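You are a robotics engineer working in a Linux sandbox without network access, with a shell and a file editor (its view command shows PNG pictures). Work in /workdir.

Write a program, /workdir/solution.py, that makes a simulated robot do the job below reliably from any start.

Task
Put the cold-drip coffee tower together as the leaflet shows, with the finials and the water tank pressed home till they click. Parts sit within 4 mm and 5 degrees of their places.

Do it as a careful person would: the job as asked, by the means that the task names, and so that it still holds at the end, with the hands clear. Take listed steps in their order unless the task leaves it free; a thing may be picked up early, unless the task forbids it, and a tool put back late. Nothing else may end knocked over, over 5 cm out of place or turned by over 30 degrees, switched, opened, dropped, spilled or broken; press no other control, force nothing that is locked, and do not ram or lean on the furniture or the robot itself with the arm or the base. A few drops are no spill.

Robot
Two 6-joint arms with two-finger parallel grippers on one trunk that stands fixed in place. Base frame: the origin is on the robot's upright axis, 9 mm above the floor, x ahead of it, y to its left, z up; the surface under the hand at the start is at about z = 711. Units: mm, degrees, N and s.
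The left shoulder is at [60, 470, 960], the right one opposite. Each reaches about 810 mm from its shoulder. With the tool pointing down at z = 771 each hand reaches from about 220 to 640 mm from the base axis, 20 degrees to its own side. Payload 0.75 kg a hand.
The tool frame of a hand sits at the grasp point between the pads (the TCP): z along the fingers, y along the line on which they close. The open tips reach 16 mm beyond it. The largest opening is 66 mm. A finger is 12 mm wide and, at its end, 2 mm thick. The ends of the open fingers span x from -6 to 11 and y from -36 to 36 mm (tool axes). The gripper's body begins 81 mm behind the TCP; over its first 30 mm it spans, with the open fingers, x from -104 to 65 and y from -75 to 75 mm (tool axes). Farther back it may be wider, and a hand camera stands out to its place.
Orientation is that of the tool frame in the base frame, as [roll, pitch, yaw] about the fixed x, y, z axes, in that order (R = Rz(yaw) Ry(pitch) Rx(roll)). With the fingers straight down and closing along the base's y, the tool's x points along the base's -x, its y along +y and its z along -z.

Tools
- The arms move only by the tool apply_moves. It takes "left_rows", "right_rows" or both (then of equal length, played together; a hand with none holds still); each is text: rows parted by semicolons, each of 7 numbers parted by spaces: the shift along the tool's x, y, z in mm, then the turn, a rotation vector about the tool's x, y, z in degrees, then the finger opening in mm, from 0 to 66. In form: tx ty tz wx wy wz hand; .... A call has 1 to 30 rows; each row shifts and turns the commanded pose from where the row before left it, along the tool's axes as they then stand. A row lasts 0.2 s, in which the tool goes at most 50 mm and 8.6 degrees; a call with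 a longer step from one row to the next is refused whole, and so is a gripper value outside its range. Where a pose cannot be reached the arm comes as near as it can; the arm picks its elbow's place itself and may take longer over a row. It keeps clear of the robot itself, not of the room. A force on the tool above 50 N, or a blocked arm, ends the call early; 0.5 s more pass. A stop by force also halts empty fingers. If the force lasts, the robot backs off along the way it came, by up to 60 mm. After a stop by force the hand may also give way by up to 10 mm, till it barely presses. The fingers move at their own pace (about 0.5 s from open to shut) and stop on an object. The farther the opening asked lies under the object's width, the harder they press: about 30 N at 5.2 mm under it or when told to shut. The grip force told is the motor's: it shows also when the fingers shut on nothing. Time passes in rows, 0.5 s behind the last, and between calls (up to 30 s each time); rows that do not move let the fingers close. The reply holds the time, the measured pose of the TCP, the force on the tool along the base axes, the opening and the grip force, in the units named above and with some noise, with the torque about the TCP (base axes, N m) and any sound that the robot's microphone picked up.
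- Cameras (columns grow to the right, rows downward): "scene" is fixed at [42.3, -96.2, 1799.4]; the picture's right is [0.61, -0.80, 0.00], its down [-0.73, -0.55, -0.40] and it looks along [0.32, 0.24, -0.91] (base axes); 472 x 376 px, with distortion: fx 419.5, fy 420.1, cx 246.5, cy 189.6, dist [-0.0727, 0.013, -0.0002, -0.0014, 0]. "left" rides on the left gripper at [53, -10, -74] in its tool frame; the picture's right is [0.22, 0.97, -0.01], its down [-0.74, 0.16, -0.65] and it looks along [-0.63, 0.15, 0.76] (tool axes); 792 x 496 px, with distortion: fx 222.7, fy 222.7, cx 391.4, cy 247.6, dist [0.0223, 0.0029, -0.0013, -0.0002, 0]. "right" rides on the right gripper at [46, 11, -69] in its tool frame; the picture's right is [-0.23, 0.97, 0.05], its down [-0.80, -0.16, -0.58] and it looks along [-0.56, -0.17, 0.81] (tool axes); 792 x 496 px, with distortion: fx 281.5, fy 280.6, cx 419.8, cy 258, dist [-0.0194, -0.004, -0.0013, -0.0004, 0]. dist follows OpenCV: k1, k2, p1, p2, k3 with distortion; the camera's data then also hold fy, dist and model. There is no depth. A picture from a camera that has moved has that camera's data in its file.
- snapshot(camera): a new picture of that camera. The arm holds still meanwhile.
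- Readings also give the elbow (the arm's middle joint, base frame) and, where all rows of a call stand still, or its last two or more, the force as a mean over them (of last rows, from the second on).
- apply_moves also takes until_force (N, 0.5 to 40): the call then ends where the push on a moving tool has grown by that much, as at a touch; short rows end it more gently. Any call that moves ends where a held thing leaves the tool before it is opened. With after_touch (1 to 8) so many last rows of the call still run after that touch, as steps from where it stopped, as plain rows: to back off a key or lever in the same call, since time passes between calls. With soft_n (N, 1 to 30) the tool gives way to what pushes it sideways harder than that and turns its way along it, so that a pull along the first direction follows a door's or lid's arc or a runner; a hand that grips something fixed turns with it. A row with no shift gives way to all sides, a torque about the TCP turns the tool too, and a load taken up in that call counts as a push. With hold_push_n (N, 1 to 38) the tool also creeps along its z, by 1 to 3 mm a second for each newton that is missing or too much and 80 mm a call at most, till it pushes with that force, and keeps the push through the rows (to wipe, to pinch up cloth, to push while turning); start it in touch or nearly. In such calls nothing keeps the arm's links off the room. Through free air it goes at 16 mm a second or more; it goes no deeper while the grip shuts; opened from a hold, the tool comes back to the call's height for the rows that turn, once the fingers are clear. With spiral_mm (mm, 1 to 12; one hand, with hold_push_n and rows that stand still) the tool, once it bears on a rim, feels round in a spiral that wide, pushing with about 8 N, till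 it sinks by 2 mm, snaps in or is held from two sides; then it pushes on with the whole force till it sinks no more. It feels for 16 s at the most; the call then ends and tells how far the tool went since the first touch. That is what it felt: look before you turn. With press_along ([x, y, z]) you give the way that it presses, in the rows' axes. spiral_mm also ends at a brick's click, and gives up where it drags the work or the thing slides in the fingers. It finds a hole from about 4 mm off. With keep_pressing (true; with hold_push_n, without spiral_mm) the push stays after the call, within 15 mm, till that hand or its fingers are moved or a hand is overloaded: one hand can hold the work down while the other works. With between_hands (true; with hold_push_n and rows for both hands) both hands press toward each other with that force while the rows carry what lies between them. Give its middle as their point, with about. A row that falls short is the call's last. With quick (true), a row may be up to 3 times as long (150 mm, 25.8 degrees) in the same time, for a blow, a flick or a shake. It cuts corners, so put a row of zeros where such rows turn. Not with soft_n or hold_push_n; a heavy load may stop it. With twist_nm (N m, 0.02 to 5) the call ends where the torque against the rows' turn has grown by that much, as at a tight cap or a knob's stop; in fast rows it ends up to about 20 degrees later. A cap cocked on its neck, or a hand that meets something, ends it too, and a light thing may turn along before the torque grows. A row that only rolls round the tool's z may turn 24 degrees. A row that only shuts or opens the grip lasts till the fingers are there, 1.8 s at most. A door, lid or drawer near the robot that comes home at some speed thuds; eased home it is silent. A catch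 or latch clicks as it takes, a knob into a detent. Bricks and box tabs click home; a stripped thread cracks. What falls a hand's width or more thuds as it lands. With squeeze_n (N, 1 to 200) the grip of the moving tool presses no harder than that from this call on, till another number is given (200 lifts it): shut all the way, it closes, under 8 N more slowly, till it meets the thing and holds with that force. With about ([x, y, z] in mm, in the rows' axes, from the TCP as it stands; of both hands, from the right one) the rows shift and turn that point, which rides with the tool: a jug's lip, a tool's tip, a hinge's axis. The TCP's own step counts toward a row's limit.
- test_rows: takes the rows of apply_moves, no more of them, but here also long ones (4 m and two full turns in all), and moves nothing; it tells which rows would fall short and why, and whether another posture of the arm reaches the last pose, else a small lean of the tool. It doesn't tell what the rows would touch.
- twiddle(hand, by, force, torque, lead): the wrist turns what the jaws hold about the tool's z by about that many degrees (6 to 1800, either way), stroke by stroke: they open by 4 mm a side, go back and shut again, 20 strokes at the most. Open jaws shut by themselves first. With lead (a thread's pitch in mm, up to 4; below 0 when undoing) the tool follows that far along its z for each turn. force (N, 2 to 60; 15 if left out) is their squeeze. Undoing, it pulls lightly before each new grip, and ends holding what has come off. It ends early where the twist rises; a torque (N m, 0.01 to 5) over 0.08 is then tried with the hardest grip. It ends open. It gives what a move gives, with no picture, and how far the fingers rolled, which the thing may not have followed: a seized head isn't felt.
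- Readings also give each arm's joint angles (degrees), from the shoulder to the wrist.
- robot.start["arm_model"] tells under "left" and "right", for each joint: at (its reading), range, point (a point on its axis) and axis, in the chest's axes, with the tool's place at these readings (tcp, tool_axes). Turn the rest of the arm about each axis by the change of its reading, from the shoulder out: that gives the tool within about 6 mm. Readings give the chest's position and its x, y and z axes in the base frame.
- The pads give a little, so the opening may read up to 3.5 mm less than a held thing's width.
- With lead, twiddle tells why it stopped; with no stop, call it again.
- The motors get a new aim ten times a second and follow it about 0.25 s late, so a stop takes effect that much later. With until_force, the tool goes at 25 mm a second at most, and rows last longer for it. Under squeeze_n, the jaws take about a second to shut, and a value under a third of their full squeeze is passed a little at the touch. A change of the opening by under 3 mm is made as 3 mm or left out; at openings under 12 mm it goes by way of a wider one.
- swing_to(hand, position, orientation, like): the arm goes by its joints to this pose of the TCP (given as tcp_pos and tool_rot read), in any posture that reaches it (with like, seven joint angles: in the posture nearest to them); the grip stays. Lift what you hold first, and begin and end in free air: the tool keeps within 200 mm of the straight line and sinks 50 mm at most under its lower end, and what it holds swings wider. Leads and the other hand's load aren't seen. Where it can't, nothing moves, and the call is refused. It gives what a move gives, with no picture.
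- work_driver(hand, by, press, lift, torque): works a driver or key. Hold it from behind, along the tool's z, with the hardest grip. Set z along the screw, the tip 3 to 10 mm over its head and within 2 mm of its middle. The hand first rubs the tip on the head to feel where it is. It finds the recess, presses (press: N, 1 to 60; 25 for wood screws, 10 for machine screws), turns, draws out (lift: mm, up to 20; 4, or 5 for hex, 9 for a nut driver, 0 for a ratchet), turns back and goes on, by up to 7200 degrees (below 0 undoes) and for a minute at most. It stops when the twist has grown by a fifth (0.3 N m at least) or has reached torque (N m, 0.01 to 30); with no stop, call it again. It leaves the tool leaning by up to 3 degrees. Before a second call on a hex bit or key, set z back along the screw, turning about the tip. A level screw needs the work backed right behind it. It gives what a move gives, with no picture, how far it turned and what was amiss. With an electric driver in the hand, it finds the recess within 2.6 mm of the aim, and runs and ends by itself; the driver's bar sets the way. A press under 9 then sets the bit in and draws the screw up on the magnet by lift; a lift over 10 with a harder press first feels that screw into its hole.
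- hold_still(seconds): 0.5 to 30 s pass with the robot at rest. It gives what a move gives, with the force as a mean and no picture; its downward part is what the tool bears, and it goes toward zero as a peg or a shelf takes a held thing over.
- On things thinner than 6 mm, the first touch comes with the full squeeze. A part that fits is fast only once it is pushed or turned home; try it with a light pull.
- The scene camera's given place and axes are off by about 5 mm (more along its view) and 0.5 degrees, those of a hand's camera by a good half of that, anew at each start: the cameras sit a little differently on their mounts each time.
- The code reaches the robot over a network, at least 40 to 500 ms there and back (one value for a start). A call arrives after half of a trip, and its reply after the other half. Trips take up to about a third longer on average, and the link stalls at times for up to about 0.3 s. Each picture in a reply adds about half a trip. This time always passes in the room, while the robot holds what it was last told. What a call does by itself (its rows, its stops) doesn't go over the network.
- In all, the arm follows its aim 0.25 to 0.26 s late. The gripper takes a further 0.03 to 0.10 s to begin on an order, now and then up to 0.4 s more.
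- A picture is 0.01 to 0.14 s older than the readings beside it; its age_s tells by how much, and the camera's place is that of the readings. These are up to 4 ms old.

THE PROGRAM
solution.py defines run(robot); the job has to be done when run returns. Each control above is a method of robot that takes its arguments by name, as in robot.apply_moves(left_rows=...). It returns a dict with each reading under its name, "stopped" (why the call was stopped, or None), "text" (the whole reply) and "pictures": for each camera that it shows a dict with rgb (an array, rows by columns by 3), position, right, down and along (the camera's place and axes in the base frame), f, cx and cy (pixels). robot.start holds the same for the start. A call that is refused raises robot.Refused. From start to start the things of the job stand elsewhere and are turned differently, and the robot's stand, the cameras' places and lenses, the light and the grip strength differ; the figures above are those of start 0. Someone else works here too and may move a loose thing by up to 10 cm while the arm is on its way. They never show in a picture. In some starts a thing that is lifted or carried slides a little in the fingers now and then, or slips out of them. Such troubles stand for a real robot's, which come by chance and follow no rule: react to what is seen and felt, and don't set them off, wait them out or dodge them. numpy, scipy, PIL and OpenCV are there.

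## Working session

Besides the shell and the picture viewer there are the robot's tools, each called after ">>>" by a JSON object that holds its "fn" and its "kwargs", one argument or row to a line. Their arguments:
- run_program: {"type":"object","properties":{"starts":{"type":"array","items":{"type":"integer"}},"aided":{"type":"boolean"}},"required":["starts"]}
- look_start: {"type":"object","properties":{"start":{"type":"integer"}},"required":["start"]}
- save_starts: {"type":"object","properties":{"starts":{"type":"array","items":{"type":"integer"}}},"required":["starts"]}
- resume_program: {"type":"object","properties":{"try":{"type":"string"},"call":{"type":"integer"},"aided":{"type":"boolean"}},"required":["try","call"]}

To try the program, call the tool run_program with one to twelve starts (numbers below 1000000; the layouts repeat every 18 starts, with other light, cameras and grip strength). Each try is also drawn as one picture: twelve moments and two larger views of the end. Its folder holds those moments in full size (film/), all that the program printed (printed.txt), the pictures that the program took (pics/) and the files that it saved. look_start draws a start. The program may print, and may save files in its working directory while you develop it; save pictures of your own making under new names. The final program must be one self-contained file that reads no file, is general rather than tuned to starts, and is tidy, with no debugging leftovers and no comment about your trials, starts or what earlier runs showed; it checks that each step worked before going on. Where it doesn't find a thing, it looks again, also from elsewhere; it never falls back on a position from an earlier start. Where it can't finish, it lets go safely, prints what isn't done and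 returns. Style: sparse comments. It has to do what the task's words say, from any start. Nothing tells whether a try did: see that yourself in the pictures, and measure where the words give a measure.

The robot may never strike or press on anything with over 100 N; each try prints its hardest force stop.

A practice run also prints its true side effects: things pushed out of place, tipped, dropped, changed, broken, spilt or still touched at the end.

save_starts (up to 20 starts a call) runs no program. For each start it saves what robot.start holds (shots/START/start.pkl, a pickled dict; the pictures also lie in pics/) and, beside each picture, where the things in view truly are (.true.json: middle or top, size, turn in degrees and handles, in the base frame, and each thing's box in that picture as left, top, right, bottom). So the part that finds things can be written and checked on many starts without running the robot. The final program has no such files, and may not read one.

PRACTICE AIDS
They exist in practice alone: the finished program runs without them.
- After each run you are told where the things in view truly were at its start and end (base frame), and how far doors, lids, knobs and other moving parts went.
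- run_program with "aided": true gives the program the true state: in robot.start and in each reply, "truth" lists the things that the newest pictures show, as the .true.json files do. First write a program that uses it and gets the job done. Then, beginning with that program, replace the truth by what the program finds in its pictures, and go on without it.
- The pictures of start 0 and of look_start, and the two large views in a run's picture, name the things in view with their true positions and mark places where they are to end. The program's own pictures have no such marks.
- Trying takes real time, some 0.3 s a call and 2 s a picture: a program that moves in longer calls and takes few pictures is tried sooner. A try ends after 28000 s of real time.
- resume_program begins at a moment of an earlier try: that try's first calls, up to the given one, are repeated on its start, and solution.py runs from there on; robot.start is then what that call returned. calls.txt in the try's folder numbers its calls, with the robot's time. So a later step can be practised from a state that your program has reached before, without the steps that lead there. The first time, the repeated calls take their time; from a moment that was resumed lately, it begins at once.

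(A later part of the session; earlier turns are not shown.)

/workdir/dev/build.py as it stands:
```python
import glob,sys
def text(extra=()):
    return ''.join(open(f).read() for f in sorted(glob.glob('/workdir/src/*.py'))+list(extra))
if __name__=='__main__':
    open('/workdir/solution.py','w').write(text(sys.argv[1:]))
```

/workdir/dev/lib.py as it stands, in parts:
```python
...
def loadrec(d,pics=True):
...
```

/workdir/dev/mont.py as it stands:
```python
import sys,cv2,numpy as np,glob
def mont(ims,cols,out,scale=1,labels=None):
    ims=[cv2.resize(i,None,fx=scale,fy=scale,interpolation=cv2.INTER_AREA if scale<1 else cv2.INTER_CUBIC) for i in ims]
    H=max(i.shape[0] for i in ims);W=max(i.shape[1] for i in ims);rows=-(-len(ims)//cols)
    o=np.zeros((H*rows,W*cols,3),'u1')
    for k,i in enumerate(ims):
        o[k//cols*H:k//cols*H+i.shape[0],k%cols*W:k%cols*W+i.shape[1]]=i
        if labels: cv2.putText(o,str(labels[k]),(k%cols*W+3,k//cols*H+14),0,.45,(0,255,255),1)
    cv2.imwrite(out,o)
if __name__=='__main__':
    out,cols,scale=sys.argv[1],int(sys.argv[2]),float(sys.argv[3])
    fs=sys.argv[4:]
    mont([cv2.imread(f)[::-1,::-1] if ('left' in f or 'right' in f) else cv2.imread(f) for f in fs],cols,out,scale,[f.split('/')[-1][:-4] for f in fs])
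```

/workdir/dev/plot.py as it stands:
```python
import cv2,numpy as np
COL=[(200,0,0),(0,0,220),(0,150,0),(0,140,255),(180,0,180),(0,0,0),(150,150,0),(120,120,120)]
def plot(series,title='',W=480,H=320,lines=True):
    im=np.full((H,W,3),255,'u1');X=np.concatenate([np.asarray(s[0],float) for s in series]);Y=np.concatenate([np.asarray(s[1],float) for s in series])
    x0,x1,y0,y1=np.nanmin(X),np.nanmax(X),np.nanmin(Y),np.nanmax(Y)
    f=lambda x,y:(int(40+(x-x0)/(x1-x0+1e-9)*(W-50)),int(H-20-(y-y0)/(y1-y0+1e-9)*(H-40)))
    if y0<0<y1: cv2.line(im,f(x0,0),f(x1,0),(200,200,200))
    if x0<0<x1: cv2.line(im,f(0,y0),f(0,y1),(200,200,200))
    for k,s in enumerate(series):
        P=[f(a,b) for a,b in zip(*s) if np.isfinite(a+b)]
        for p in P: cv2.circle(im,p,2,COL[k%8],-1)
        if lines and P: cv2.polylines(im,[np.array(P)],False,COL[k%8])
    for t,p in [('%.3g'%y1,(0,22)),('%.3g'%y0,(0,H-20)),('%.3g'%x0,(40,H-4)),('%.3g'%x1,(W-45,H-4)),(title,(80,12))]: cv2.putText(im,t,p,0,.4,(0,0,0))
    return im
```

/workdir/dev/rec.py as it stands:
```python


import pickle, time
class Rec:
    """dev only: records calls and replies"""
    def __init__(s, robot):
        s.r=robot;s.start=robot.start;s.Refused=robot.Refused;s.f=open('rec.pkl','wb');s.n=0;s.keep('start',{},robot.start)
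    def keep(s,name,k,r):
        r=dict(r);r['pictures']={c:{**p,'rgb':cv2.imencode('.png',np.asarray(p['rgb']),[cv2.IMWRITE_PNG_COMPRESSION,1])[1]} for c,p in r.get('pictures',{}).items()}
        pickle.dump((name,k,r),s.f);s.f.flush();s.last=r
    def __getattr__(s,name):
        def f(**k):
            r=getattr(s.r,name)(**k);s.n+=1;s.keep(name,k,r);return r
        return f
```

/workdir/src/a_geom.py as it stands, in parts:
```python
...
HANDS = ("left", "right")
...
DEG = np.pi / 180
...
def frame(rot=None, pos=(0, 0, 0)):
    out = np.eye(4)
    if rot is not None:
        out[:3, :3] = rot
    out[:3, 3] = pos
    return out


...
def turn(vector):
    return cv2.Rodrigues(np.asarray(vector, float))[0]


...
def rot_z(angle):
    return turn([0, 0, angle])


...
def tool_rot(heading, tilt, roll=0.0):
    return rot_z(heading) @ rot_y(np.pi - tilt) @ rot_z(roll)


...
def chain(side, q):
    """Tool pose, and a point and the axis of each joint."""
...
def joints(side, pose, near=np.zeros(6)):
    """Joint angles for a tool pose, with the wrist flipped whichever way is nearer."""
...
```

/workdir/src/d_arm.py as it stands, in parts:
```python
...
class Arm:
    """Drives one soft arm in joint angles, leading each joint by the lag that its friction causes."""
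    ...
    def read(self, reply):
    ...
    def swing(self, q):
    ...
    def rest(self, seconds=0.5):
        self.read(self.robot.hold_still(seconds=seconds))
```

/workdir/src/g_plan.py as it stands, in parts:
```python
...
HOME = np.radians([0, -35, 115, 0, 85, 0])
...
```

```bash
cd /workdir/runs; sed 's/  */ /g;s/\[ /[/g' 009_start8/log.txt | head -75 | cut -c1-260; for s in 1 8 3 11; do echo == $s; grep -v "glide\|obs\|in hand\| at " 009_start$s/log.txt | sed 's/  */ /g;s/\[ /[/g' | cut -c1-75 | grep -v grip| head -48 | tr '\n' ';'; done
```

```text
76/79 missing [] scale 0.9936951938598562 table 714.8590402817772
76/79 coaster right lean 0 cost 4.7
78/0 obs coaster 0.77/114
79/113 glide [1.9 0.1 0.3 0.2 -0. -0.2] [0.6 -0.4 1.9] 
80/0 obs coaster 0.65/121
81/115 glide [-0.2 0.2 -1.1 0.1 -0.1 -0.1] [-0.2 1.4 1.5] 
82/117 glide [1.5 0.5 0.7 0.2 -0.4 0.2] [-3.6 -0.6 1.3] 
83/118 grip 58.3 of 59.6 [1.71 -0.08 0.67 0. 0.01 0. ]
84/120 glide [-1.4 -0.5 -0.6 -0.1 0.3 -0.4] [3.6 -0.2 -3. ] 
85/0 obs coaster 0.61/126
85/0 in hand [1.1 0.5 1.8 0.2 -1.2 0.5]
91/0 obs coaster 0.53/167
91/0 in hand [1.6 0.6 0.8 0.5 0.2 0.5]
92/130 glide [-1.4 -1. -1.8 -0.2 0.1 -0.1] [0.1 -0.4 1.5] 
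94/0 obs coaster 0.50/162
94/0 in hand [1.6 0.7 0.8 0.1 -0.1 0.5]
95/131 glide [0.2 0.6 0.2 0.3 -0. 0.2] [-2.5 -3.7 0.6] 
96/132 glide [0.4 0.3 -0.7 -0.3 -0. 0.1] [-3. -4.6 1.8] 
97/134 glide [0.3 0.2 1.5 0. 0. -0.2] [0.3 0.8 5.9] 
97/134 at [0.3 0.2 -0.5 0. 0. -0.2]
99/137 glide [1. 0.3 0.2 -0.1 0. -0.1] [4.4 5.4 -0.8] 
100/139 glide [-0.3 -0.3 0. 0.1 -0.2 0.2] [0. 0.6 -2.8] 
103/0 obs coaster 0.58/142
103/0 end [0.6 0.1 -0.7 0.1 -0.2 -0. ]
103/0 beaker left lean 10 cost 1.3
107/0 obs beaker 0.28/369
108/148 glide [0.6 -1.3 1.3 -0.1 0. -0.1] [2. -0.8 2.1] 
109/0 obs beaker 0.29/369
110/151 glide [-0.1 -0.8 0.4 0. 0.1 -0.1] [0.4 -0.6 2.7] 
111/152 glide [-0.4 0.1 -0.2 -0. 0.1 -0.1] [-0.4 -0.7 1. ] 
112/153 grip 54.8 of 55.7 [-0.54 -0.07 -0.13 -0. -0. -0. ]
113/155 glide [-0.1 -0.7 -0.5 -0.1 0.1 -0.2] [-0.8 0.3 -2.4] 
114/0 obs beaker 0.31/401
114/0 in hand [-1.3 0.2 0.7 -0.2 -0.7 -0. ]
120/0 obs beaker 0.28/529
120/0 in hand [-1.1 0.3 0.7 -0.4 -0.5 0. ]
121/166 glide [0.5 0.6 -1.7 0.1 -0.1 0.3] [0.1 -0.5 2.2] 
123/0 obs beaker 0.27/531
123/0 in hand [-1. 0.2 0.6 -0.2 -0.6 -0.1]
124/168 glide [0.6 -1.8 -0.5 -0.5 -0.1 -0. ] [-0.6 -0.1 1.2] 
125/169 glide [1.1 -0.6 1.4 -0.2 -0.2 -0.2] [3.5 -5.6 -1.6] 
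126/170 glide [0.1 2. -1.7 0.3 -0.4 -0.1] [0.6 -3.9 9.5] 
127/171 glide [0.5 -1.1 4. -0.4 -0.4 -0.1] [-3.2 4.9 4. ] 
127/171 at [0.9 -1.6 2.1 -0.4 -0.4 -0.1]
129/176 glide [0.6 1.3 -1. -0.1 0.2 0. ] [0.3 -1.1 -2. ] 
132/0 obs beaker 0.28/515
132/0 end [0.7 -1.6 2.7 -0.4 0.1 -0. ]
132/0 long post left lean 30 cost 1.2
136/0 obs long post 0.57/141
137/185 glide [-0.7 -0.8 -1.8 -0.1 0.3 -0.1] [-0.4 -1. 1.2] 
138/0 obs long post 0.55/150
139/188 glide [0.7 0.5 -1.4 -0.2 -0.1 0.4] [0.8 -0.4 0.9] 
140/189 glide [0.1 1.5 0.4 -0. -0.2 0.1] [3.9 -4.5 -1.8] 
141/191 grip 18.6 of 19.9 [1.22 -1.11 -0.19 -0. 0. 0. ]
142/193 glide [-0.8 -0.1 -1. 0.3 0.2 0.1] [0.8 0.8 -2.3] 
143/0 obs long post 0.68/167
143/0 in hand [1.5 -1.6 -1.9 1. 0.8 -0.4]
148/0 obs long post 0.62/267
148/0 in hand [1.2 -1.4 -2.1 0.8 0.4 -0.3]
149/203 glide [0.4 0.3 -0.9 0.1 0.1 0. ] [0.3 -1.6 1.3] 
151/0 obs long post 0.60/270
151/0 in hand [0.9 -1.1 -2. 1.1 0.2 0.4]
152/205 glide [0.3 0.8 -2. 0.2 -0.2 -0.2] [-2.3 3.5 0.1] 
153/207 glide [0.3 -0.2 -0.4 0. 0. -0. ] [1.3 -1.9 -2.2] 
154/209 glide [-0.8 -0.9 -0.5 0.2 -0. -0.1] [0.7 -0.4 1.3] 
154/209 at [-0.7 -0.6 8.4 0.2 -0. -0.1]
155/210 glide [-0.2 -0.6 3.5 -0.3 -0.1 -0. ] [-0.4 -0.5 4.4] 
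155/210 at [-0.1 -1.1 1.6 -0.3 -0.1 -0. ]
157/217 glide [0.2 0. -1. 0.1 0.1 0. ] [0.7 0.3 -2.3] 
160/0 obs long post 0.64/195
160/0 end [0.6 -0.6 1.2 -0.3 -0.1 0. ]
160/0 long post left lean 20 cost 1.1
164/0 obs long post 0.65/128
165/225 glide [0.2 -0.6 -1.1 0.1 -0.3 -0. ] [0.1 -0.8 1.7] 
166/0 obs long post 0.64/132
== 1
76/78 missing [] scale 0.9993044394781436 table 718.4892961801402;76/78 coaster right lean 20 up cost 6.3;104/0 end [0.7 0.8 -0.5 -0.3 0.1 0. ];104/0 beaker left lean 20 cost 1.0;132/0 end [1.1 -2.8 2.1 -0.9 -0. 0. ];132/0 long post left lean 30 cost 1.1;161/0 end [0.8 -0.2 0.5 -0.2 -0.1 0. ];161/0 long post left lean 20 cost 1.2;186/271 spiral [4. -6.1 14.1 -0.9 -0.8 -1.1] time_s: 271.8;left_tcp_pos: [382.6, -39.3, 854.1];left_tool_rot: [179.3, 21.7, 105.8];left_force: [-3.6, 3.4, 7.7];left_mean force: [0.48, -0.66, 8.86];left_torque: [0.03, -0.02, -0.01];left_joint angles: [55.6, 43.1, 0.0, 66.1, 8.0, 50.2, -22.4];left_elbow: [200.1, 265.1, 1138.1];right_tcp_pos: [332.8, -162.7, 815.4];right_tool_rot: [175.8, 52.2, -107.9];right_force: [-2.5, -1.3, 2.1];right_mean force: [-2.19, -1.47, 1.9];right_torque: [-0.09, 0.0, -0.07];right_joint angles: [32.7, 22.3, 0.0, 135.3, -62.6, -38.8, 28.5];right_elbow: [202.2, -379.1, 1215.1];left joints allow a turn about the tool's z of: [150.0, -190.0];the left tool went since the first touch: [1.4, -1.9, -2.5];chest position: [-0.1, 0.0, 959.9];chest axes: [[1.0, 0.0, 0.0001], [0.0, 1.0, 0.0], [-0.0001, 0.0, 1.0]];188/276 spiral [0.5 0.3 12.8 0.3 0.2 0.7] time_s: 276.7;left_tcp_pos: [380.8, -35.5, 852.9];left_tool_rot: [180.0, 20.2, 107.8];left_force: [-3.1, 2.8, 8.8];left_mean force: [-0.64, 0.86, 15.46];left_torque: [-0.23, -0.17, 0.0];left_joint angles: [55.7, 43.2, 0.0, 65.8, 7.1, 51.9, -20.0];left_elbow: [199.9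, 263.9, 1138.2];right_tcp_pos: [332.8, -162.7, 815.4];right_tool_rot: [175.8, 52.2, -107.9];right_force: [-2.1, -2.8, 1.7];right_mean force: [-2.13, -1.28, 1.85];right_torque: [-0.07, 0.0, -0.08];right_joint angles: [32.7, 22.3, 0.0, 135.3, -62.6, -38.8, 28.5];right_elbow: [202.2, -379.1, 1215.1];left joints allow a turn about the tool's z of: [150.0, -190.0];the left tool went since the first touch: [-4.0, 8.6, -0.6];chest position: [-0.1, 0.0, 959.9];chest axes: [[1.0, 0.0, 0.0001], [0.0, 1.0, 0.0], [-0.0001, 0.0, 1.0]];193/0 end [0. 0. 0. 0. 0. 0.];193/0 long post left lean 20 cost 0.6;== 8
76/79 missing [] scale 0.9936951938598562 table 714.8590402817772;76/79 coaster right lean 0 cost 4.7;103/0 end [0.6 0.1 -0.7 0.1 -0.2 -0. ];103/0 beaker left lean 10 cost 1.3;132/0 end [0.7 -1.6 2.7 -0.4 0.1 -0. ];132/0 long post left lean 30 cost 1.2;160/0 end [0.6 -0.6 1.2 -0.3 -0.1 0. ];160/0 long post left lean 20 cost 1.1;190/0 end [-0.2 -0.3 1.1 -0.1 -0.1 0. ];190/0 long post left lean 20 cost 0.8;218/0 end [-0. 0.2 0.9 0.1 0. 0. ];218/0 filter shelf right lean 0 cost 2.5;248/0 end [0.2 -0. 2.2 -0.2 -0.1 -0.4];248/0 cup left lean 20 cost 0.8;278/0 end [0.1 -1.3 -3.6 -0.8 -0. 0. ];278/0 sieve right lean 10 cost 3.0;300/424 spiral [-3. -2. 4.1 0.4 -0.2 -0.1] time_s: 424.5;left_tcp_pos: [224.6, 74.9, 978.7];left_tool_rot: [-179.8, 52.4, 137.7];left_force: [-0.3, -0.5, 1.7];left_mean force: [0.0, -0.21, 1.51];left_torque: [0.05, -0.09, 0.07];left_joint angles: [80.5, -3.7, 0.0, 126.6, -70.2, 31.1, 92.8];left_elbow: [67.0, 431.2, 1263.0];right_tcp_pos: [336.4, -28.3, 905.4];right_tool_rot: [174.1, 11.2, -119.3];right_force: [-0.5, -2.0, 3.8];right_mean force: [-0.15, 0.2, 9.22];right_torque: [0.11, -0.14, 0.01];right_joint angles: [55.3, 29.3, 0.0, 78.6, 7.8, 61.7, -9.1];right_elbow: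 [172.9, -306.9, 1193.0];right joints allow a turn about the tool's z of: [180.0, -160.0];the right tool went since the first touch: [-3.4, -4.0, -0.8];chest position: [-0.0, 0.1, 960.0];chest axes: [[1.0, 0.0, 0.0], [0.0, 1.0, 0.0], [0.0, 0.0, 1.0]];305/0 end [0.6 0.8 4.6 -0.4 -0.6 -0. ];305/0 spreader right lean 10 cost 2.0;335/0 end [-0.5 -0.9 -5.9 -0.6 0.1 0. ];335/0 short post left lean 30 cost 2.0;364/0 end [0.2 -0. 0.8 0.1 -0.1 0. ];364/0 short post left lean 20 cost 1.0;391/0 end [-0.2 -0.6 1.2 -0.1 0.1 -0. ];391/0 short post left lean 20 cost 0.7;421/0 end [0.6 -0.8 1.6 0.1 0. -0. ];421/0 valve shelf right lean 0 cost 3.1;449/0 end [0.3 -0. 3. -0.2 -0. -0. ];449/0 finial right lean 20 cost 3.6;478/0 end [0.5 1. 1.8 1.2 -1.4 -0. ];== 3
76/75 missing [] scale 1.013848983669588 table 711.9454592751847;76/75 coaster right lean 10 up cost 5.2;104/0 end [0.9 -0.1 -0.6 -0.4 -0.1 -0. ];104/0 beaker left lean 20 cost 1.1;132/0 end [0.7 -1.7 2.1 0.4 -0.8 0. ];132/0 long post left lean 30 cost 1.0;162/0 end [0.3 -0.8 0.8 -0. -0. 0. ];162/0 long post left lean 20 cost 0.8;187/253 spiral [2.6 -4.2 1.3 -0.9 -0.7 -0. ] time_s: 253.2;left_tcp_pos: [380.8, 59.7, 832.9];left_tool_rot: [-178.3, 20.5, 136.2];left_force: [0.1, 1.6, 5.9];left_mean force: [0.36, 0.08, 6.45];left_torque: [0.02, 0.02, 0.01];left_joint angles: [52.5, 30.4, 0.0, 93.9, -2.4, 35.2, 10.0];left_elbow: [184.1, 309.1, 1189.0];right_tcp_pos: [248.1, -59.7, 865.6];right_tool_rot: [-176.3, 40.0, -137.6];right_force: [0.1, -0.1, -0.5];right_mean force: [0.29, 0.72, 1.63];right_torque: [-0.03, -0.02, 0.01];right_joint angles: [75.7, 15.1, 0.0, 120.9, -67.1, 26.2, 92.2];right_elbow: [93.1, -339.0, 1234.1];left joints allow a turn about the tool's z of: [180.0, -160.0];the left tool went since the first touch: [-0.8,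 -0.9, -16.2];chest position: [0.1, -0.1, 960.1];chest axes: [[1.0, 0.0, 0.0001], [0.0, 1.0, 0.0], [-0.0001, 0.0, 1.0]];stopped in row 5 (left hand): it sank and bears again, or is held from two ;193/0 end [0.3 0.1 0.6 -0. 0.1 0. ];193/0 long post left lean 20 cost 0.7;225/0 end [-0.3 0.2 0.4 0.1 0.1 0. ];225/0 filter shelf right lean 20 up cost 4.8;237/0 TROUBLE the filter shelf is not in the hand;== 11
76/77 missing [] scale 0.952168851189876 table 723.12152630061;76/77 coaster right lean 20 cost 6.2;99/150 spiral [1. 1.8 2.6 1.6 -1.4 -3.7] time_s: 150.9;left_tcp_pos: [370.9, 240.2, 886.4];left_tool_rot: [-177.9, 40.0, 86.7];left_force: [0.2, -0.9, 2.3];left_mean force: [1.08, 0.13, 1.78];left_torque: [0.0, 0.08, -0.07];left_joint angles: [17.4, 11.8, 0.0, 120.5, 52.5, 52.7, -111.8];left_elbow: [174.0, 434.1, 1241.0];right_tcp_pos: [352.2, 65.3, 765.8];right_tool_rot: [175.8, 23.4, -127.7];right_force: [4.9, 4.5, 8.3];right_mean force: [0.9, -0.15, 9.31];right_torque: [0.14, -0.01, 0.16];right_joint angles: [61.2, 51.2, 0.0, 69.5, 1.1, 35.6, 7.3];right_elbow: [191.1, -232.0, 1102.0];right joints allow a turn about the tool's z of: [160.0, -180.0];the right tool went since the first touch: [-1.3, 0.2, -0.9];chest position: [-0.2, 0.1, 960.0];chest axes: [[1.0, 0.0, 0.0], [0.0, 1.0, 0.0], [0.0, 0.0, 1.0]];104/0 end [-5.4 -0.8 2.1 1. -2.3 -0. ];104/0 beaker left lean 10 cost 0.5;129/206 spiral [0.6 0.8 2.4 -0.3 -0.4 -1.1] time_s: 206.9;left_tcp_pos: [344.5, 77.6, 825.4];left_tool_rot: [179.3, 8.8, 122.5];left_force: [0.7, -2.5, 8.3];left_mean force: [0.42, -0.82, 8.9];left_torque: [0.07, 0.05, -0.02];left_joint angles: [54.1, 30.5, 0.0, 92.9, -0.2, 47.7, -3.3];left_elbow: [179.1, 305.1, 1188.0];right_tcp_pos: [240.0, -59.4, 891.7];right_tool_rot: [174.5, 38.2, -146.9];right_force: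 [-0.3, -0.2, 2.8];right_mean force: [0.24, 0.73, 1.61];right_torque: [-0.05, -0.04, -0.08];right_joint angles: [75.0, 10.3, 0.0, 120.6, -53.7, 24.9, 85.0];right_elbow: [89.1, -361.8, 1244.9];left joints allow a turn about the tool's z of: [170.0, -170.0];the left tool went since the first touch: [-0.6, 1.9, -0.2];chest position: [-0.3, 0.1, 960.0];chest axes: [[1.0, 0.0, 0.0001], [0.0, 1.0, 0.0], [-0.0001, 0.0, 1.0]];134/0 end [-0.7 0.2 1.9 1.3 -3.4 -0. ];134/0 long post left lean 20 cost 0.8;159/262 spiral [1.1 -1.6 12.4 -0.9 -0.1 0.5] time_s: 262.1;left_tcp_pos: [337.5, 23.1, 853.4];left_tool_rot: [-178.5, 21.1, 108.3];left_force: [-4.0, 3.5, 9.5];
```

```bash
cd /workdir/dev; cat lagd.py; cat > t2.py <<'E'
exec(open("/workdir/dev/lib.py").read())
def lagdata(d):
    R=loadrec(d,False)
    class Ro: start=R[0][2]
    A={h:Arm(Ro,h) for h in HANDS};C={h:None for h in HANDS};out=[]
    for i,(n,k,r) in enumerate(R):
        if 'left_force' not in r: continue
        q0={h:A[h].q for h in HANDS}
        for a in A.values(): a.read(r)
        if n=='swing_to':
            h=k['hand'];C[h]=frame(Rotation.from_euler('xyz',k['orientation'],degrees=True).as_matrix(),k['position']);aims=[q0[h],joints(h,C[h],A[h].q)]
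        elif n=='apply_moves':
            h='left' if 'left_rows' in k else 'right'
            if r['stopped'] or 'hold_push_n' in k: C[h]=None
            if C[h] is None: continue
            aims=[joints(h,C[h],A[h].q)]
            for row in k[h+'_rows'].split(';'):
                v=np.array(row.split(),float);C[h]=C[h]@frame(turn(v[3:6]*DEG),v[:3]);aims.append(joints(h,C[h],A[h].q))
        else: continue
        out.append(dict(i=i,n=n,h=h,aims=np.array(aims),q0=q0[h],q=A[h].q,f=A[h].force,cmd=C[h],pose=A[h].pose))
    return out
if __name__=='__main__':
  for e in lagdata('../runs/009_start8'):
    if e['h']=='left' and 104<e['i']<190: print(e['i'],e['n'][:2],len(e['aims'])-1,'da',(e['aims'][-1]-e['aims'][0])/DEG,'dq',(e['q']-e['q0'])/DEG,'lag',(e['q']-e['aims'][-1])/DEG)
E
cp t2.py lagd.py; python3 t2.py | sed 's/  */ /g;s/\[ /[/g;s/0\././g'
```

```text
from lib import *
def aims(d,h):
    R=loadrec(d,False)
    class Ro: start=R[0][2]
    a=Arm(Ro,h);C=None;out=[]
    for i,(n,k,r) in enumerate(R):
        path=[]
        if n=='swing_to' and k['hand']==h: C=frame(Rotation.from_euler('xyz',k['orientation'],degrees=True).as_matrix(),k['position']);path=[C]
        elif n=='apply_moves' and h+'_rows' in k and C is not None:
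            for row in k[h+'_rows'].split(';'):
                v=np.array(row.split(),float);C=C@frame(turn(v[3:6]*DEG),v[:3]);path.append(C)
        else: continue
        a.read(r);out.append(dict(i=i,n=n,q=a.q,aim=joints(h,C,a.q),path=[joints(h,c,a.q) for c in path],T=a.pose,C=C,F=a.force,w=a.width,t=r['time_s']))
    return out
if __name__=='__main__':
  ims=[]
  for s in (11,5):
    L=aims(f'../runs/008_start{s}','right')[15:];Q=np.array([d['q'] for d in L])/DEG;A=np.array([d['aim'] for d in L])/DEG;E=(Q-A)[1:];dq=np.diff(Q,axis=0);n=np.arange(len(E))
    for j in range(6): ims.append(plot([(n[m],E[m,j]) for m in (dq[:,j]>.05,dq[:,j]<-.05,abs(dq[:,j])<=.05)],f'{s} e{j}',H=240,lines=False))
  mont(ims,3,'../v/a.png')
  for i in range(8,30): print(i,len(L[i+1]['path']),np.diff(A,axis=0)[i,[1,2,4]],dq[i,[1,2,4]],E[i,[1,2,4]])
105 sw 1 da [.05 -7.43 -6.16 4.26 8.1 -9.09] dq [-.04 -5.27 -5.37 4.19 7.82 -8.96] lag [-.09 2.16 .8 -.07 -.28 .12]
106 sw 1 da [-38.18 8.24 15.56 56.87 -28.4 -166.82] dq [-37.99 8.29 15.33 56.65 -28.08 -166.52] lag [.19 .06 -.23 -.22 .32 .3 ]
108 ap 2 da [-.18 .17 .24 .25 -.49 -.43] dq [-.21 .18 .11 .12 -.27 -.25] lag [.16 .07 -.36 -.34 .54 .47]
110 ap 8 da [-.14 4.89 .96 2.39 -5.67 -2.98] dq [-.19 4.95 .93 2.36 -5.55 -3.02] lag [.1 .13 -.39 -.37 .66 .42]
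111 ap 2 da [.27 . .13 .22 -.12 -.25] dq [.07 -.05 .28 .04 -.32 -.01] lag [-.1 .09 -.24 -.55 .46 .66]
112 ap 2 da [. . . . . .] dq [.06 .03 .01 -.05 -.16 .19] lag [-.04 .12 -.23 -.6 .3 .85]
113 ap 7 da [-. -7.31 -1.8 -2.88 6.33 3.61] dq [.02 -5.27 -.91 -2.53 5.85 3.14] lag [-.02 2.16 .66 -.25 -.19 .38]
115 sw 1 da [-.04 -9.88 -4.01 -2.47 11.02 3.33] dq [.03 -7.77 -3.31 -2.65 1.81 3.53] lag [.07 2.1 .7 -.18 -.21 .2 ]
116 sw 1 da [-3.15 33.41 -5.88 -9.74 11.7 59.18] dq [-3.02 33.71 -49.94 -9.4 11.62 58.88] lag [.12 .3 .94 .34 -.09 -.3 ]
121 ap 6 da [.44 2.37 2.13 -.46 -3.64 .44] dq [.25 2.37 1.18 -.72 -3.3 .54] lag [-.08 .4 -.15 .08 .29 -.22]
124 ap 3 da [-.31 .33 -1.05 . . . ] dq [-.07 .39 -.27 -.14 -.53 .3 ] lag [.17 .46 .63 -.06 -.25 .09]
125 ap 3 da [. -2.49 . .59 .39 -. ] dq [.02 -.19 -.05 .29 .46 .06] lag [.18 2.76 .58 -.36 -.18 .15]
126 ap 3 da [-.01 2.43 .85 . -. . ] dq [-.11 -.07 .74 .5 -.33 -.4 ] lag [.09 .26 .46 .13 -.5 -.25]
127 ap 4 da [.25 .6 -.59 -.39 -1.19 .02] dq [. .2 -.27 -.4 -.57 .13] lag [-.15 -.14 .79 .13 .12 -.14]
128 ap 2 da [. . . . . .] dq [-.03 -. -.01 .12 .02 -.1 ] lag [-.19 -.15 .78 .25 .14 -.24]
129 ap 7 da [-. -5.78 -1.8 . 4.96 -. ] dq [.19 -2.95 -1.43 -.33 4.37 .37] lag [. 2.69 1.15 -.09 -.44 .13]
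130 ap 2 da [. . . . . .] dq [-.01 .02 -.03 . .01 -.01] lag [-. 2.71 1.12 -.09 -.43 .13]
134 sw 1 da [1.8 -14.22 5.07 3.52 13.38 -83.85] dq [1.68 -11.7 5.29 3.12 13.04 -83.54] lag [-.11 2.52 .22 -.4 -.35 .31]
135 sw 1 da [. 3.7 5.4 2.2 -8.17 -5.53] dq [.04 4.02 4.92 1.74 -7.59 -5.06] lag [.04 .32 -.48 -.46 .58 .47]
137 ap 2 da [.48 -. -.18 -.96 -.13 1.11] dq [.29 .13 .4 -.65 -.58 .68] lag [-.15 .45 .1 -.15 .14 .05]
139 ap 12 da [.05 5.03 2.7 2.42 -6.14 -5.14] dq [.19 4.78 2.75 2.29 -6.34 -5.12] lag [-.01 .2 .14 -.28 -.06 .06]
140 ap 2 da [-.26 -2.57 . . .43 .55] dq [-.04 -.36 .36 .22 .04 .2 ] lag [.2 2.4 .51 -.06 -.44 -.29]
141 ap 2 da [. . . . . .] dq [.04 -.01 -.02 -.16 .24 .21] lag [.24 2.39 .49 -.22 -.21 -.07]
142 ap 10 da [-. -4.9 -3.32 -2.38 6.61 4.72] dq [-.12 -4.59 -3.09 -2.21 6.85 4.71] lag [.12 2.71 .72 -.04 .03 -.08]
144 sw 1 da [-12.65 1.18 -13.84 -11.29 -1.19 48.88] dq [-12.52 1.53 -12.99 -11.19 -9.8 48.56] lag [.13 .35 .84 .11 .39 -.32]
149 ap 17 da [-.15 6.23 7.31 5.67 -11.3 -7.46] dq [-.02 6.18 6.56 4.94 -11.52 -6.9 ] lag [.23 .3 .1 -.57 .05 .28]
152 ap 4 da [-.04 .42 -.91 .14 .37 -.95] dq [-.11 .44 .01 .61 -.02 -1.19] lag [.15 .32 1.02 -.1 -.34 .04]
153 ap 3 da [. -2.52 -.15 -.3 .06 . ] dq [.02 -.01 -.37 -.44 .28 .19] lag [.17 2.83 .8 -.24 -.13 .23]
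154 ap 6 da [-.02 3.42 1.29 .83 -1.52 -1.07] dq [-.18 1.06 .34 .83 -1.1 -1.02] lag [.02 .47 -.16 -.23 .28 .29]
155 ap 6 da [.31 .9 .53 .49 -1.35 -.94] dq [.14 .41 .73 .45 -1.46 -.84] lag [-.15 -.02 .05 -.27 .18 .38]
156 ap 2 da [. . . . . .] dq [-. -. . .01 -. -.01] lag [-.15 -.02 .05 -.26 .18 .38]
157 ap 19 da [-.35 -1.34 -9.34 -5.83 14.99 9.22] dq [. -7.41 -8.63 -5.74 14.75 8.78] lag [.19 2.9 .76 -.17 -.06 -.06]
158 ap 2 da [. . . . . .] dq [-.05 -.01 -.15 .1 .12 -.13] lag [.15 2.9 .61 -.07 .06 -.19]
162 sw 1 da [19.94 -12.1 11.56 -1.39 2.95 -47.23] dq [19.67 -9.51 11.46 -1.28 2.84 -47.12] lag [-.27 2.59 -.11 .1 -.11 .11]
163 sw 1 da [.12 3.39 6.26 1.12 -9.34 -3.7 ] dq [.04 3.41 6.43 .84 -9.35 -3.48] lag [-.08 .01 .17 -.28 -.02 .22]
165 ap 2 da [.54 .02 .33 -.68 -.71 .83] dq [.32 .19 .3 -.12 -.75 .08] lag [-.3 .19 .14 .28 -.06 -.53]
167 ap 12 da [.16 4.57 3.26 1.41 -7.23 -3.55] dq [.34 4.61 3.2 .82 -7.35 -2.9 ] lag [-.13 .23 .07 -.31 -.18 .12]
168 ap 2 da [-.38 -2.52 -. . .2 -. ] dq [-.05 -.21 .05 .09 .11 -.14] lag [.2 2.54 .13 -.22 -.27 -.02]
169 ap 2 da [. . . . . .] dq [-.03 .01 -.02 -. .01 -.02] lag [.17 2.55 .11 -.22 -.25 -.04]
170 ap 10 da [. -4.69 -4.09 -1.71 7.47 3.58] dq [-.07 -4.51 -3.52 -1.51 7.63 3.4 ] lag [.11 2.73 .67 -.02 -.09 -.22]
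172 sw 1 da [-25.67 -65.54 12.43 -21.41 2.57 95.39] dq [-26.04 -64.51 12.48 -21.12 2.44 94.99] lag [-.37 1.03 .06 .29 -.14 -.4 ]
173 sw 1 da [.78 69.67 -29.2 5.32 -11.58 -13.27] dq [.92 69.79 -27.95 5.2 -11.53 -13.28] lag [.14 .12 1.25 -.12 .05 -.02]
178 ap 13 da [-.33 4.49 6.36 .34 -1.31 -1.14] dq [-.41 4.76 5.15 .54 -9.91 -1.49] lag [.05 .54 -.18 .1 .44 -.39]
181 ap 3 da [.39 -. .17 -.17 -.36 .54] dq [.17 -.06 .55 -.48 -.68 .91] lag [-.17 .47 .19 -.2 .12 -.03]
182 ap 2 da [-.41 .16 -.83 .29 .38 -.61] dq [-.16 .01 -.02 .55 .11 -.43] lag [.07 .33 1. .06 -.15 .16]
183 ap 3 da [.38 .03 -.13 -.16 . . ] dq [.09 .01 -.02 -.08 -.01 -.05] lag [-.21 .3 1.12 .14 -.16 .11]
184 ap 6 da [-. .92 1.41 . -1.73 -. ] dq [-.03 .85 .35 .06 -1.4 -.43] lag [-.24 .24 .05 .2 .17 -.32]
185 ap 7 da [-. .93 .53 -. -1.52 .06] dq [.08 .76 .46 -.03 -1.57 .19] lag [-.16 .07 -.01 .17 .12 -.2 ]
186 ap 2 da [. . . . . .] dq [.02 -.04 .06 .25 .03 .13] lag [-.13 .03 .04 .42 .15 -.07]
187 ap 16 da [-.29 -8.81 -8.31 -.53 13.62 1.58] dq [.03 -5.87 -7.82 -.98 13.74 1.43] lag [.19 2.97 .54 -.04 .27 -.22]
188 ap 2 da [. . . . . .] dq [-. -. -.1 -.12 .07 .35] lag [.18 2.97 .44 -.16 .34 .12]
```

```bash
cd /workdir; cat > dev/e3.py <<'E'

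def run(robot):
    np.set_printoptions(precision=2,suppress=True,linewidth=200)
    a=Arm(robot,'left');a.swing(HOME);q=joints('left',frame(tool_rot(-.5,.35),[480,230,980]));a.swing(q)
    L={}
    def rep(name,f,n=14):
        Q=[];T=[]
        for i in range(n):
            r=f(i)
            if r: a.read(r);T.append(r['time_s'])
            Q.append(a.q/DEG)
        Q=np.array(Q);L[name]=Q;print(name,'dt %.2f'%np.diff(T+[0,0]*(not T)).mean(),'step',np.diff(Q[2:],axis=0).std(0),'sd',Q[2:].std(0))
    row=lambda t,**k: robot.apply_moves(left_rows=t,**k)
    rep('hold',lambda i:robot.hold_still(seconds=.5))
    rep('zero1',lambda i:row('0 0 0 0 0 0 66'))
    rep('zero5',lambda i:row(';'.join(['0 0 0 0 0 0 66']*5)))
    rep('tiny',lambda i:row('%f 0 0 0 0 0 66'%(.01*(-1)**i)))
    rep('tiny.1',lambda i:row('%f 0 0 0 0 0 66'%(.1*(-1)**i)))
    rep('tiny5',lambda i:row(';'.join(['%f 0 0 0 0 0 66'%(.02*(-1)**i)]*5)))
    rep('grip',lambda i:row('0 0 0 0 0 0 %d'%(50+16*(i%2))))
    rep('back.3',lambda i:row('0 0 -.3 0 0 0 66;0 0 .3 0 0 0 66'))
    rep('back1',lambda i:row('0 0 -1 0 0 0 66;0 0 1 0 0 0 66'))
    rep('back5',lambda i:row('0 0 -5 0 0 0 66;0 0 5 0 0 0 66;0 0 0 0 0 0 66'))
    rep('rot',lambda i:row('0 0 0 0 0 1 66;0 0 0 0 0 -1 66'))
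    rep('until',lambda i:row('0 0 -1 0 0 0 66;0 0 1 0 0 0 66',until_force=30))
    aim=a.aim.copy();P=chain('left',aim)[0]
    rep('swing',lambda i:robot.swing_to(hand='left',position=P[:3,3].tolist(),orientation=Rotation.from_matrix(P[:3,:3]).as_euler('xyz',degrees=True).tolist()))
    for k in range(3):
        a.read(row('0 0 -1 0 0 0 66;0 0 1 0 0 0 66'));out=[]
        for i in range(6):
            q=a.q;a.rest();out.append(np.abs(a.q-q).max()/DEG)
        print('after',np.array(out))
    pickle.dump(L,open('L.pkl','wb'))
E
python3 dev/build.py dev/rec.py dev/e3.py
```

```text
(no output)
```

>>> {"fn": "run_program", "kwargs": {
  "starts": [8],
  "aided": true
}}

```text
start 8: the program ran to its end; ended at 222 s after 205 calls; force stops 0; side effects: none; picture: runs/010_start8/film.png
truly, at the start (base frame, mm): tower base middle [337.0, -19.0, 726.0], turned -101.0 degrees; cork coaster middle [468.0, -399.0, 720.0], turned -109.0 degrees; coffee beaker middle [281.0, 181.0, 750.0], turned -166.0 degrees; long tower post middle [459.0, 248.0, 798.0], turned -84.0 degrees; short tower post middle [381.0, 135.0, 779.0], turned -84.0 degrees; long tower post middle [464.0, 197.0, 798.0], turned -84.0 degrees; short tower post middle [367.0, 173.0, 779.0], turned -87.0 degrees; long tower post middle [470.0, 145.0, 798.0], turned -84.0 degrees; short tower post middle [361.0, 225.0, 779.0], turned -85.0 degrees; filter shelf middle [456.0, -239.0, 719.0], turned -65.0 degrees; valve shelf middle [315.0, -287.0, 719.0], turned 114.0 degrees; grounds cup middle [389.0, 411.0, 747.0], turned -74.0 degrees; steel sieve middle [563.0, -354.0, 735.0], turned -24.0 degrees; drip spreader middle [383.0, -477.0, 722.0], turned 51.0 degrees;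 drip valve middle [674.0, 271.0, 738.0], turned 79.0 degrees; tank lid middle [531.0, 55.0, 728.0], turned -146.0 degrees
truly, at the end (base frame, mm): tower base middle [337.0, -19.0, 726.0], turned -101.0 degrees; cork coaster middle [468.0, -399.0, 720.0], turned -109.0 degrees; coffee beaker middle [281.0, 181.0, 750.0], turned -166.0 degrees; long tower post middle [459.0, 248.0, 798.0], turned -84.0 degrees; short tower post middle [381.0, 135.0, 779.0], turned -84.0 degrees; long tower post middle [464.0, 197.0, 798.0], turned -84.0 degrees; short tower post middle [367.0, 173.0, 779.0], turned -87.0 degrees; long tower post middle [470.0, 145.0, 798.0], turned -84.0 degrees; short tower post middle [361.0, 225.0, 779.0], turned -85.0 degrees; filter shelf middle [456.0, -239.0, 719.0], turned -65.0 degrees; valve shelf middle [315.0, -287.0, 719.0], turned 114.0 degrees; grounds cup middle [389.0, 411.0, 747.0], turned -74.0 degrees; steel sieve middle [563.0, -354.0, 735.0], turned -24.0 degrees; drip spreader middle [383.0, -477.0, 722.0], turned 51.0 degrees; drip valve middle [674.0, 271.0, 738.0], turned 79.0 degrees; tank lid middle [531.0, 55.0, 728.0], turned -146.0 degrees
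hold dt 1.11 step [0.   0.   0.01 0.   0.   0.  ] sd [0.   0.01 0.01 0.   0.   0.  ]
zero1 dt 0.82 step [0. 0. 0. 0. 0. 0.] sd [0. 0. 0. 0. 0. 0.]
zero5 dt 1.62 step [0.   0.02 0.02 0.   0.03 0.  ] sd [0.   0.02 0.03 0.   0.05 0.01]
tiny dt 0.82 step [0.   0.   0.01 0.   0.   0.  ] sd [0.   0.01 0.01 0.   0.   0.  ]
tiny.1 dt 0.82 step [0.01 0.03 0.04 0.   0.01 0.01] sd [0.01 0.05 0.08 0.   0.03 0.01]
tiny5 dt 1.62 step [0. 0. 0. 0. 0. 0.] sd [0. 0. 0. 0. 0. 0.]
grip dt 1.01 step [0.03 0.02 0.05 0.2  0.13 0.14] sd [0.03 0.01 0.04 0.14 0.1  0.18]
back.3 dt 1.04 step [0. 0. 0. 0. 0. 0.] sd [0.01 0.   0.   0.   0.   0.01]
back1 dt 1.02 step [0. 0. 0. 0. 0. 0.] sd [0. 0. 0. 0. 0. 0.]
back5 dt 1.22 step [0.01 0.02 0.03 0.09 0.08 0.03] sd [0.   0.01 0.02 0.09 0.07 0.03]
rot dt 1.02 step [0.02 0.02 0.03 0.18 0.07 0.22] sd [0.04 0.02 0.02 0.11 0.09 0.16]
until dt 1.03 step [0.   0.01 0.01 0.   0.   0.  ] sd [0.01 0.   0.01 0.   0.   0.  ]
swing dt 0.82 step [0. 0. 0. 0. 0. 0.] sd [0.   0.   0.01 0.   0.01 0.01]
after [0. 0. 0. 0. 0. 0.]
after [0. 0. 0. 0. 0. 0.]
after [0. 0. 0. 0. 0. 0.]
```

```bash
cd /workdir; python3 - <<'E'
s=open('dev/e3.py').read()
a=s.index("    rep('hold'");
s=s[:a]+'''    def there(v,n): return ';'.join([' '.join(map(str,v))+' 66']*n+[' '.join(str(-x) for x in v)+' 66']*n+['0 0 0 0 0 0 66'])
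    for d in (.5,.9,1.4,1.9,2.4,3,4): rep('t%.1f'%d,lambda i:row(there([0,d,0,0,0,0],5)),9)
    for d in (.1,.18,.28,.38,.55,.75): rep('r%.2f'%d,lambda i:row(there([0,0,0,d,0,0],5)),9)
    for d in (.1,.18,.28,.38): rep('tr%.2f'%d,lambda i:row(there([0,.9,0,d,0,0],5)),9)
'''
open('dev/e3.py','w').write(s)
E
python3 dev/build.py dev/rec.py dev/e3.py
```

```text
(no output)
```

>>> {"fn": "run_program", "kwargs": {
  "starts": [8],
  "aided": true
}}

```text
start 8: the program ran to its end; ended at 435 s after 155 calls; force stops 0; side effects: none; picture: runs/011_start8/film.png
truly, at the start (base frame, mm): tower base middle [337.0, -19.0, 726.0], turned -101.0 degrees; cork coaster middle [468.0, -399.0, 720.0], turned -109.0 degrees; coffee beaker middle [281.0, 181.0, 750.0], turned -166.0 degrees; long tower post middle [459.0, 248.0, 798.0], turned -84.0 degrees; short tower post middle [381.0, 135.0, 779.0], turned -84.0 degrees; long tower post middle [464.0, 197.0, 798.0], turned -84.0 degrees; short tower post middle [367.0, 173.0, 779.0], turned -87.0 degrees; long tower post middle [470.0, 145.0, 798.0], turned -84.0 degrees; short tower post middle [361.0, 225.0, 779.0], turned -85.0 degrees; filter shelf middle [456.0, -239.0, 719.0], turned -65.0 degrees; valve shelf middle [315.0, -287.0, 719.0], turned 114.0 degrees; grounds cup middle [389.0, 411.0, 747.0], turned -74.0 degrees; steel sieve middle [563.0, -354.0, 735.0], turned -24.0 degrees; drip spreader middle [383.0, -477.0, 722.0], turned 51.0 degrees; drip valve middle [674.0, 271.0, 738.0], turned 79.0 degrees; tank lid middle [531.0, 55.0, 728.0], turned -146.0 degrees
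truly, at the end (base frame, mm): tower base middle [337.0, -19.0, 726.0], turned -101.0 degrees; cork coaster middle [468.0, -399.0, 720.0], turned -109.0 degrees; coffee beaker middle [281.0, 181.0, 750.0], turned -166.0 degrees; long tower post middle [459.0, 248.0, 798.0], turned -84.0 degrees; short tower post middle [381.0, 135.0, 779.0], turned -84.0 degrees; long tower post middle [464.0, 197.0, 798.0], turned -84.0 degrees; short tower post middle [367.0, 173.0, 779.0], turned -87.0 degrees; long tower post middle [470.0, 145.0, 798.0], turned -84.0 degrees; short tower post middle [361.0, 225.0, 779.0], turned -85.0 degrees; filter shelf middle [456.0, -239.0, 719.0], turned -65.0 degrees; valve shelf middle [315.0, -287.0, 719.0], turned 114.0 degrees; grounds cup middle [389.0, 411.0, 747.0], turned -74.0 degrees; steel sieve middle [563.0, -354.0, 735.0], turned -24.0 degrees; drip spreader middle [383.0, -477.0, 722.0], turned 51.0 degrees; drip valve middle [674.0, 271.0, 738.0], turned 79.0 degrees; tank lid middle [531.0, 55.0, 728.0], turned -146.0 degrees
t0.5 dt 2.83 step [0.07 0.02 0.03 0.05 0.04 0.14] sd [0.06 0.02 0.04 0.04 0.04 0.12]
t0.9 dt 2.81 step [0.12 0.02 0.03 0.06 0.01 0.19] sd [0.07 0.03 0.05 0.03 0.02 0.11]
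t1.4 dt 2.81 step [0.06 0.01 0.03 0.03 0.02 0.07] sd [0.04 0.01 0.03 0.02 0.02 0.05]
t1.9 dt 2.81 step [0.05 0.01 0.02 0.02 0.01 0.05] sd [0.05 0.01 0.02 0.02 0.01 0.05]
t2.4 dt 2.85 step [0.07 0.01 0.02 0.03 0.01 0.09] sd [0.04 0.01 0.01 0.02 0.01 0.05]
t3.0 dt 2.81 step [0.15 0.03 0.04 0.06 0.03 0.18] sd [0.09 0.02 0.03 0.04 0.02 0.1 ]
t4.0 dt 2.82 step [0.07 0.02 0.02 0.03 0.02 0.08] sd [0.04 0.02 0.02 0.02 0.01 0.05]
r0.10 dt 2.82 step [0.01 0.02 0.03 0.   0.08 0.01] sd [0.   0.01 0.02 0.   0.1  0.  ]
r0.18 dt 2.81 step [0.1  0.04 0.06 0.22 0.17 0.23] sd [0.08 0.03 0.04 0.25 0.11 0.16]
r0.28 dt 2.84 step [0.12 0.02 0.05 0.32 0.09 0.39] sd [0.11 0.01 0.03 0.28 0.06 0.36]
r0.38 dt 2.82 step [0.09 0.02 0.03 0.12 0.08 0.24] sd [0.06 0.01 0.03 0.1  0.05 0.14]
r0.55 dt 2.81 step [0.11 0.01 0.04 0.21 0.12 0.36] sd [0.09 0.01 0.04 0.16 0.07 0.28]
r0.75 dt 2.81 step [0.12 0.02 0.05 0.29 0.11 0.38] sd [0.07 0.01 0.04 0.17 0.08 0.22]
tr0.10 dt 2.83 step [0.1  0.04 0.05 0.16 0.11 0.16] sd [0.09 0.02 0.04 0.15 0.1  0.16]
tr0.18 dt 2.81 step [0.08 0.03 0.07 0.2  0.2  0.16] sd [0.06 0.02 0.05 0.14 0.13 0.15]
tr0.28 dt 2.84 step [0.03 0.03 0.04 0.16 0.15 0.24] sd [0.02 0.02 0.03 0.13 0.13 0.14]
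tr0.38 dt 2.81 step [0.1  0.03 0.05 0.16 0.17 0.19] sd [0.1  0.02 0.03 0.2  0.14 0.22]
```

```bash
cd /workdir/dev; cat > t2.py <<'E'
__name__='x';exec(open("/workdir/dev/lagd.py").read())
D=[]
for d in ['009_start8','009_start1','009_start3']+['008_start%d'%s for s in range(12)]:
    L=lagdata('../runs/'+d)
    for e in L: e['run']=d+e['h']
    D+=L
pickle.dump(D,open('/tmp/lag.pkl','wb'))
ims=[]
for e in D:
    A=e['aims'];k=max(0,len(A)-5);last=A[-1]-A[max(k,1 if len(A)>3 else 0)];dq=e['q']-e['q0']
    e['dir']=np.where((np.abs(dq)>.25*DEG)&(last*dq>0),np.sign(dq),0)*(abs(e['f'][2])<3.5);e['lag']=(e['q']-A[-1])/DEG
    pose,points,_=chain(e['h'],e['q']);o=(np.array([points[2],points[3],pose[:3,3]])-points[0])@rot_z(e['q'][0])[:,0]
    e['x']=[o[2]/500,o@[0.0079,0.0086,0.0028],(o[1]-o[0])*.0086+(o[2]-o[0])*.0028,(o[2]-o[1])/200,(o[2]-o[1])/200,e['q'][5]]
for j in range(6):
    S=[]
    for n in('apply_moves','swing_to'):
      for g in(-1,1):
        E=[e for e in D if e['dir'][j]==g and e['n']==n];x=np.array([e['x'][j] for e in E]);y=np.array([e['lag'][j] for e in E]);S.append((x,y));p=np.polyfit(x,y,1);r=y-np.polyval(p,x);runs=np.array([e['run'] for e in E]);m={u:r[runs==u].mean() for u in set(runs)}
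        print(j,n[:2],g,len(E),p,'mean %.2f sd %.2f within %.2f'%(y.mean(),r.std(),(r-[m[u] for u in runs]).std()))
    ims.append(plot(S,'j%d'%j,H=260,lines=False))
mont(ims,3,'../v/a.png')
E
python3 t2.py; cat plot.py | head -8
```

```text
0 ap -1 33 [-0.13  0.22] mean 0.10 sd 0.11 within 0.07
0 ap 1 38 [ 0.1  -0.15] mean -0.05 sd 0.11 within 0.07
0 sw -1 232 [0.04 0.17] mean 0.20 sd 0.12 within 0.11
0 sw 1 235 [ 0.17 -0.32] mean -0.20 sd 0.15 within 0.14
1 ap -1 196 [0.27 0.71] mean 2.49 sd 0.14 within 0.12
1 ap 1 259 [ 0.1  -0.39] mean 0.28 sd 0.14 within 0.12
1 sw -1 293 [0.23 0.84] mean 1.66 sd 0.23 within 0.22
1 sw 1 275 [ 0.1 -0.5] mean 0.05 sd 0.13 within 0.12
2 ap -1 261 [0.12 0.33] mean 0.72 sd 0.27 within 0.25
2 ap 1 376 [ 0.1  -0.35] mean -0.00 sd 0.23 within 0.22
2 sw -1 296 [0.12 0.45] mean 0.83 sd 0.20 within 0.19
2 sw 1 271 [-0.   -0.15] mean -0.17 sd 0.15 within 0.14
3 ap -1 95 [-0.2   0.07] mean 0.01 sd 0.20 within 0.19
3 ap 1 95 [-0.1  -0.07] mean -0.10 sd 0.22 within 0.20
3 sw -1 141 [0.6  0.05] mean 0.22 sd 0.29 within 0.25
3 sw 1 139 [-0.41 -0.11] mean -0.23 sd 0.25 within 0.23
4 ap -1 443 [0.21 0.18] mean 0.23 sd 0.24 within 0.23
4 ap 1 249 [ 0.24 -0.14] mean -0.08 sd 0.26 within 0.24
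4 sw -1 318 [0.34 0.23] mean 0.29 sd 0.20 within 0.19
4 sw 1 225 [ 0.16 -0.23] mean -0.22 sd 0.19 within 0.18
5 ap -1 135 [0.01 0.06] mean 0.06 sd 0.25 within 0.23
5 ap 1 136 [-0.03 -0.05] mean -0.05 sd 0.23 within 0.21
5 sw -1 246 [-0.07  0.18] mean 0.21 sd 0.25 within 0.24
5 sw 1 235 [-0.05 -0.22] mean -0.24 sd 0.28 within 0.26
import cv2,numpy as np
COL=[(200,0,0),(0,0,220),(0,150,0),(0,140,255),(180,0,180),(0,0,0),(150,150,0),(120,120,120)]
def plot(series,title='',W=480,H=320,lines=True):
    im=np.full((H,W,3),255,'u1');X=np.concatenate([np.asarray(s[0],float) for s in series]);Y=np.concatenate([np.asarray(s[1],float) for s in series])
    x0,x1,y0,y1=np.nanmin(X),np.nanmax(X),np.nanmin(Y),np.nanmax(Y)
    f=lambda x,y:(int(40+(x-x0)/(x1-x0+1e-9)*(W-50)),int(H-20-(y-y0)/(y1-y0+1e-9)*(H-40)))
    if y0<0<y1: cv2.line(im,f(x0,0),f(x1,0),(200,200,200))
    if x0<0<x1: cv2.line(im,f(0,y0),f(0,y1),(200,200,200))
```

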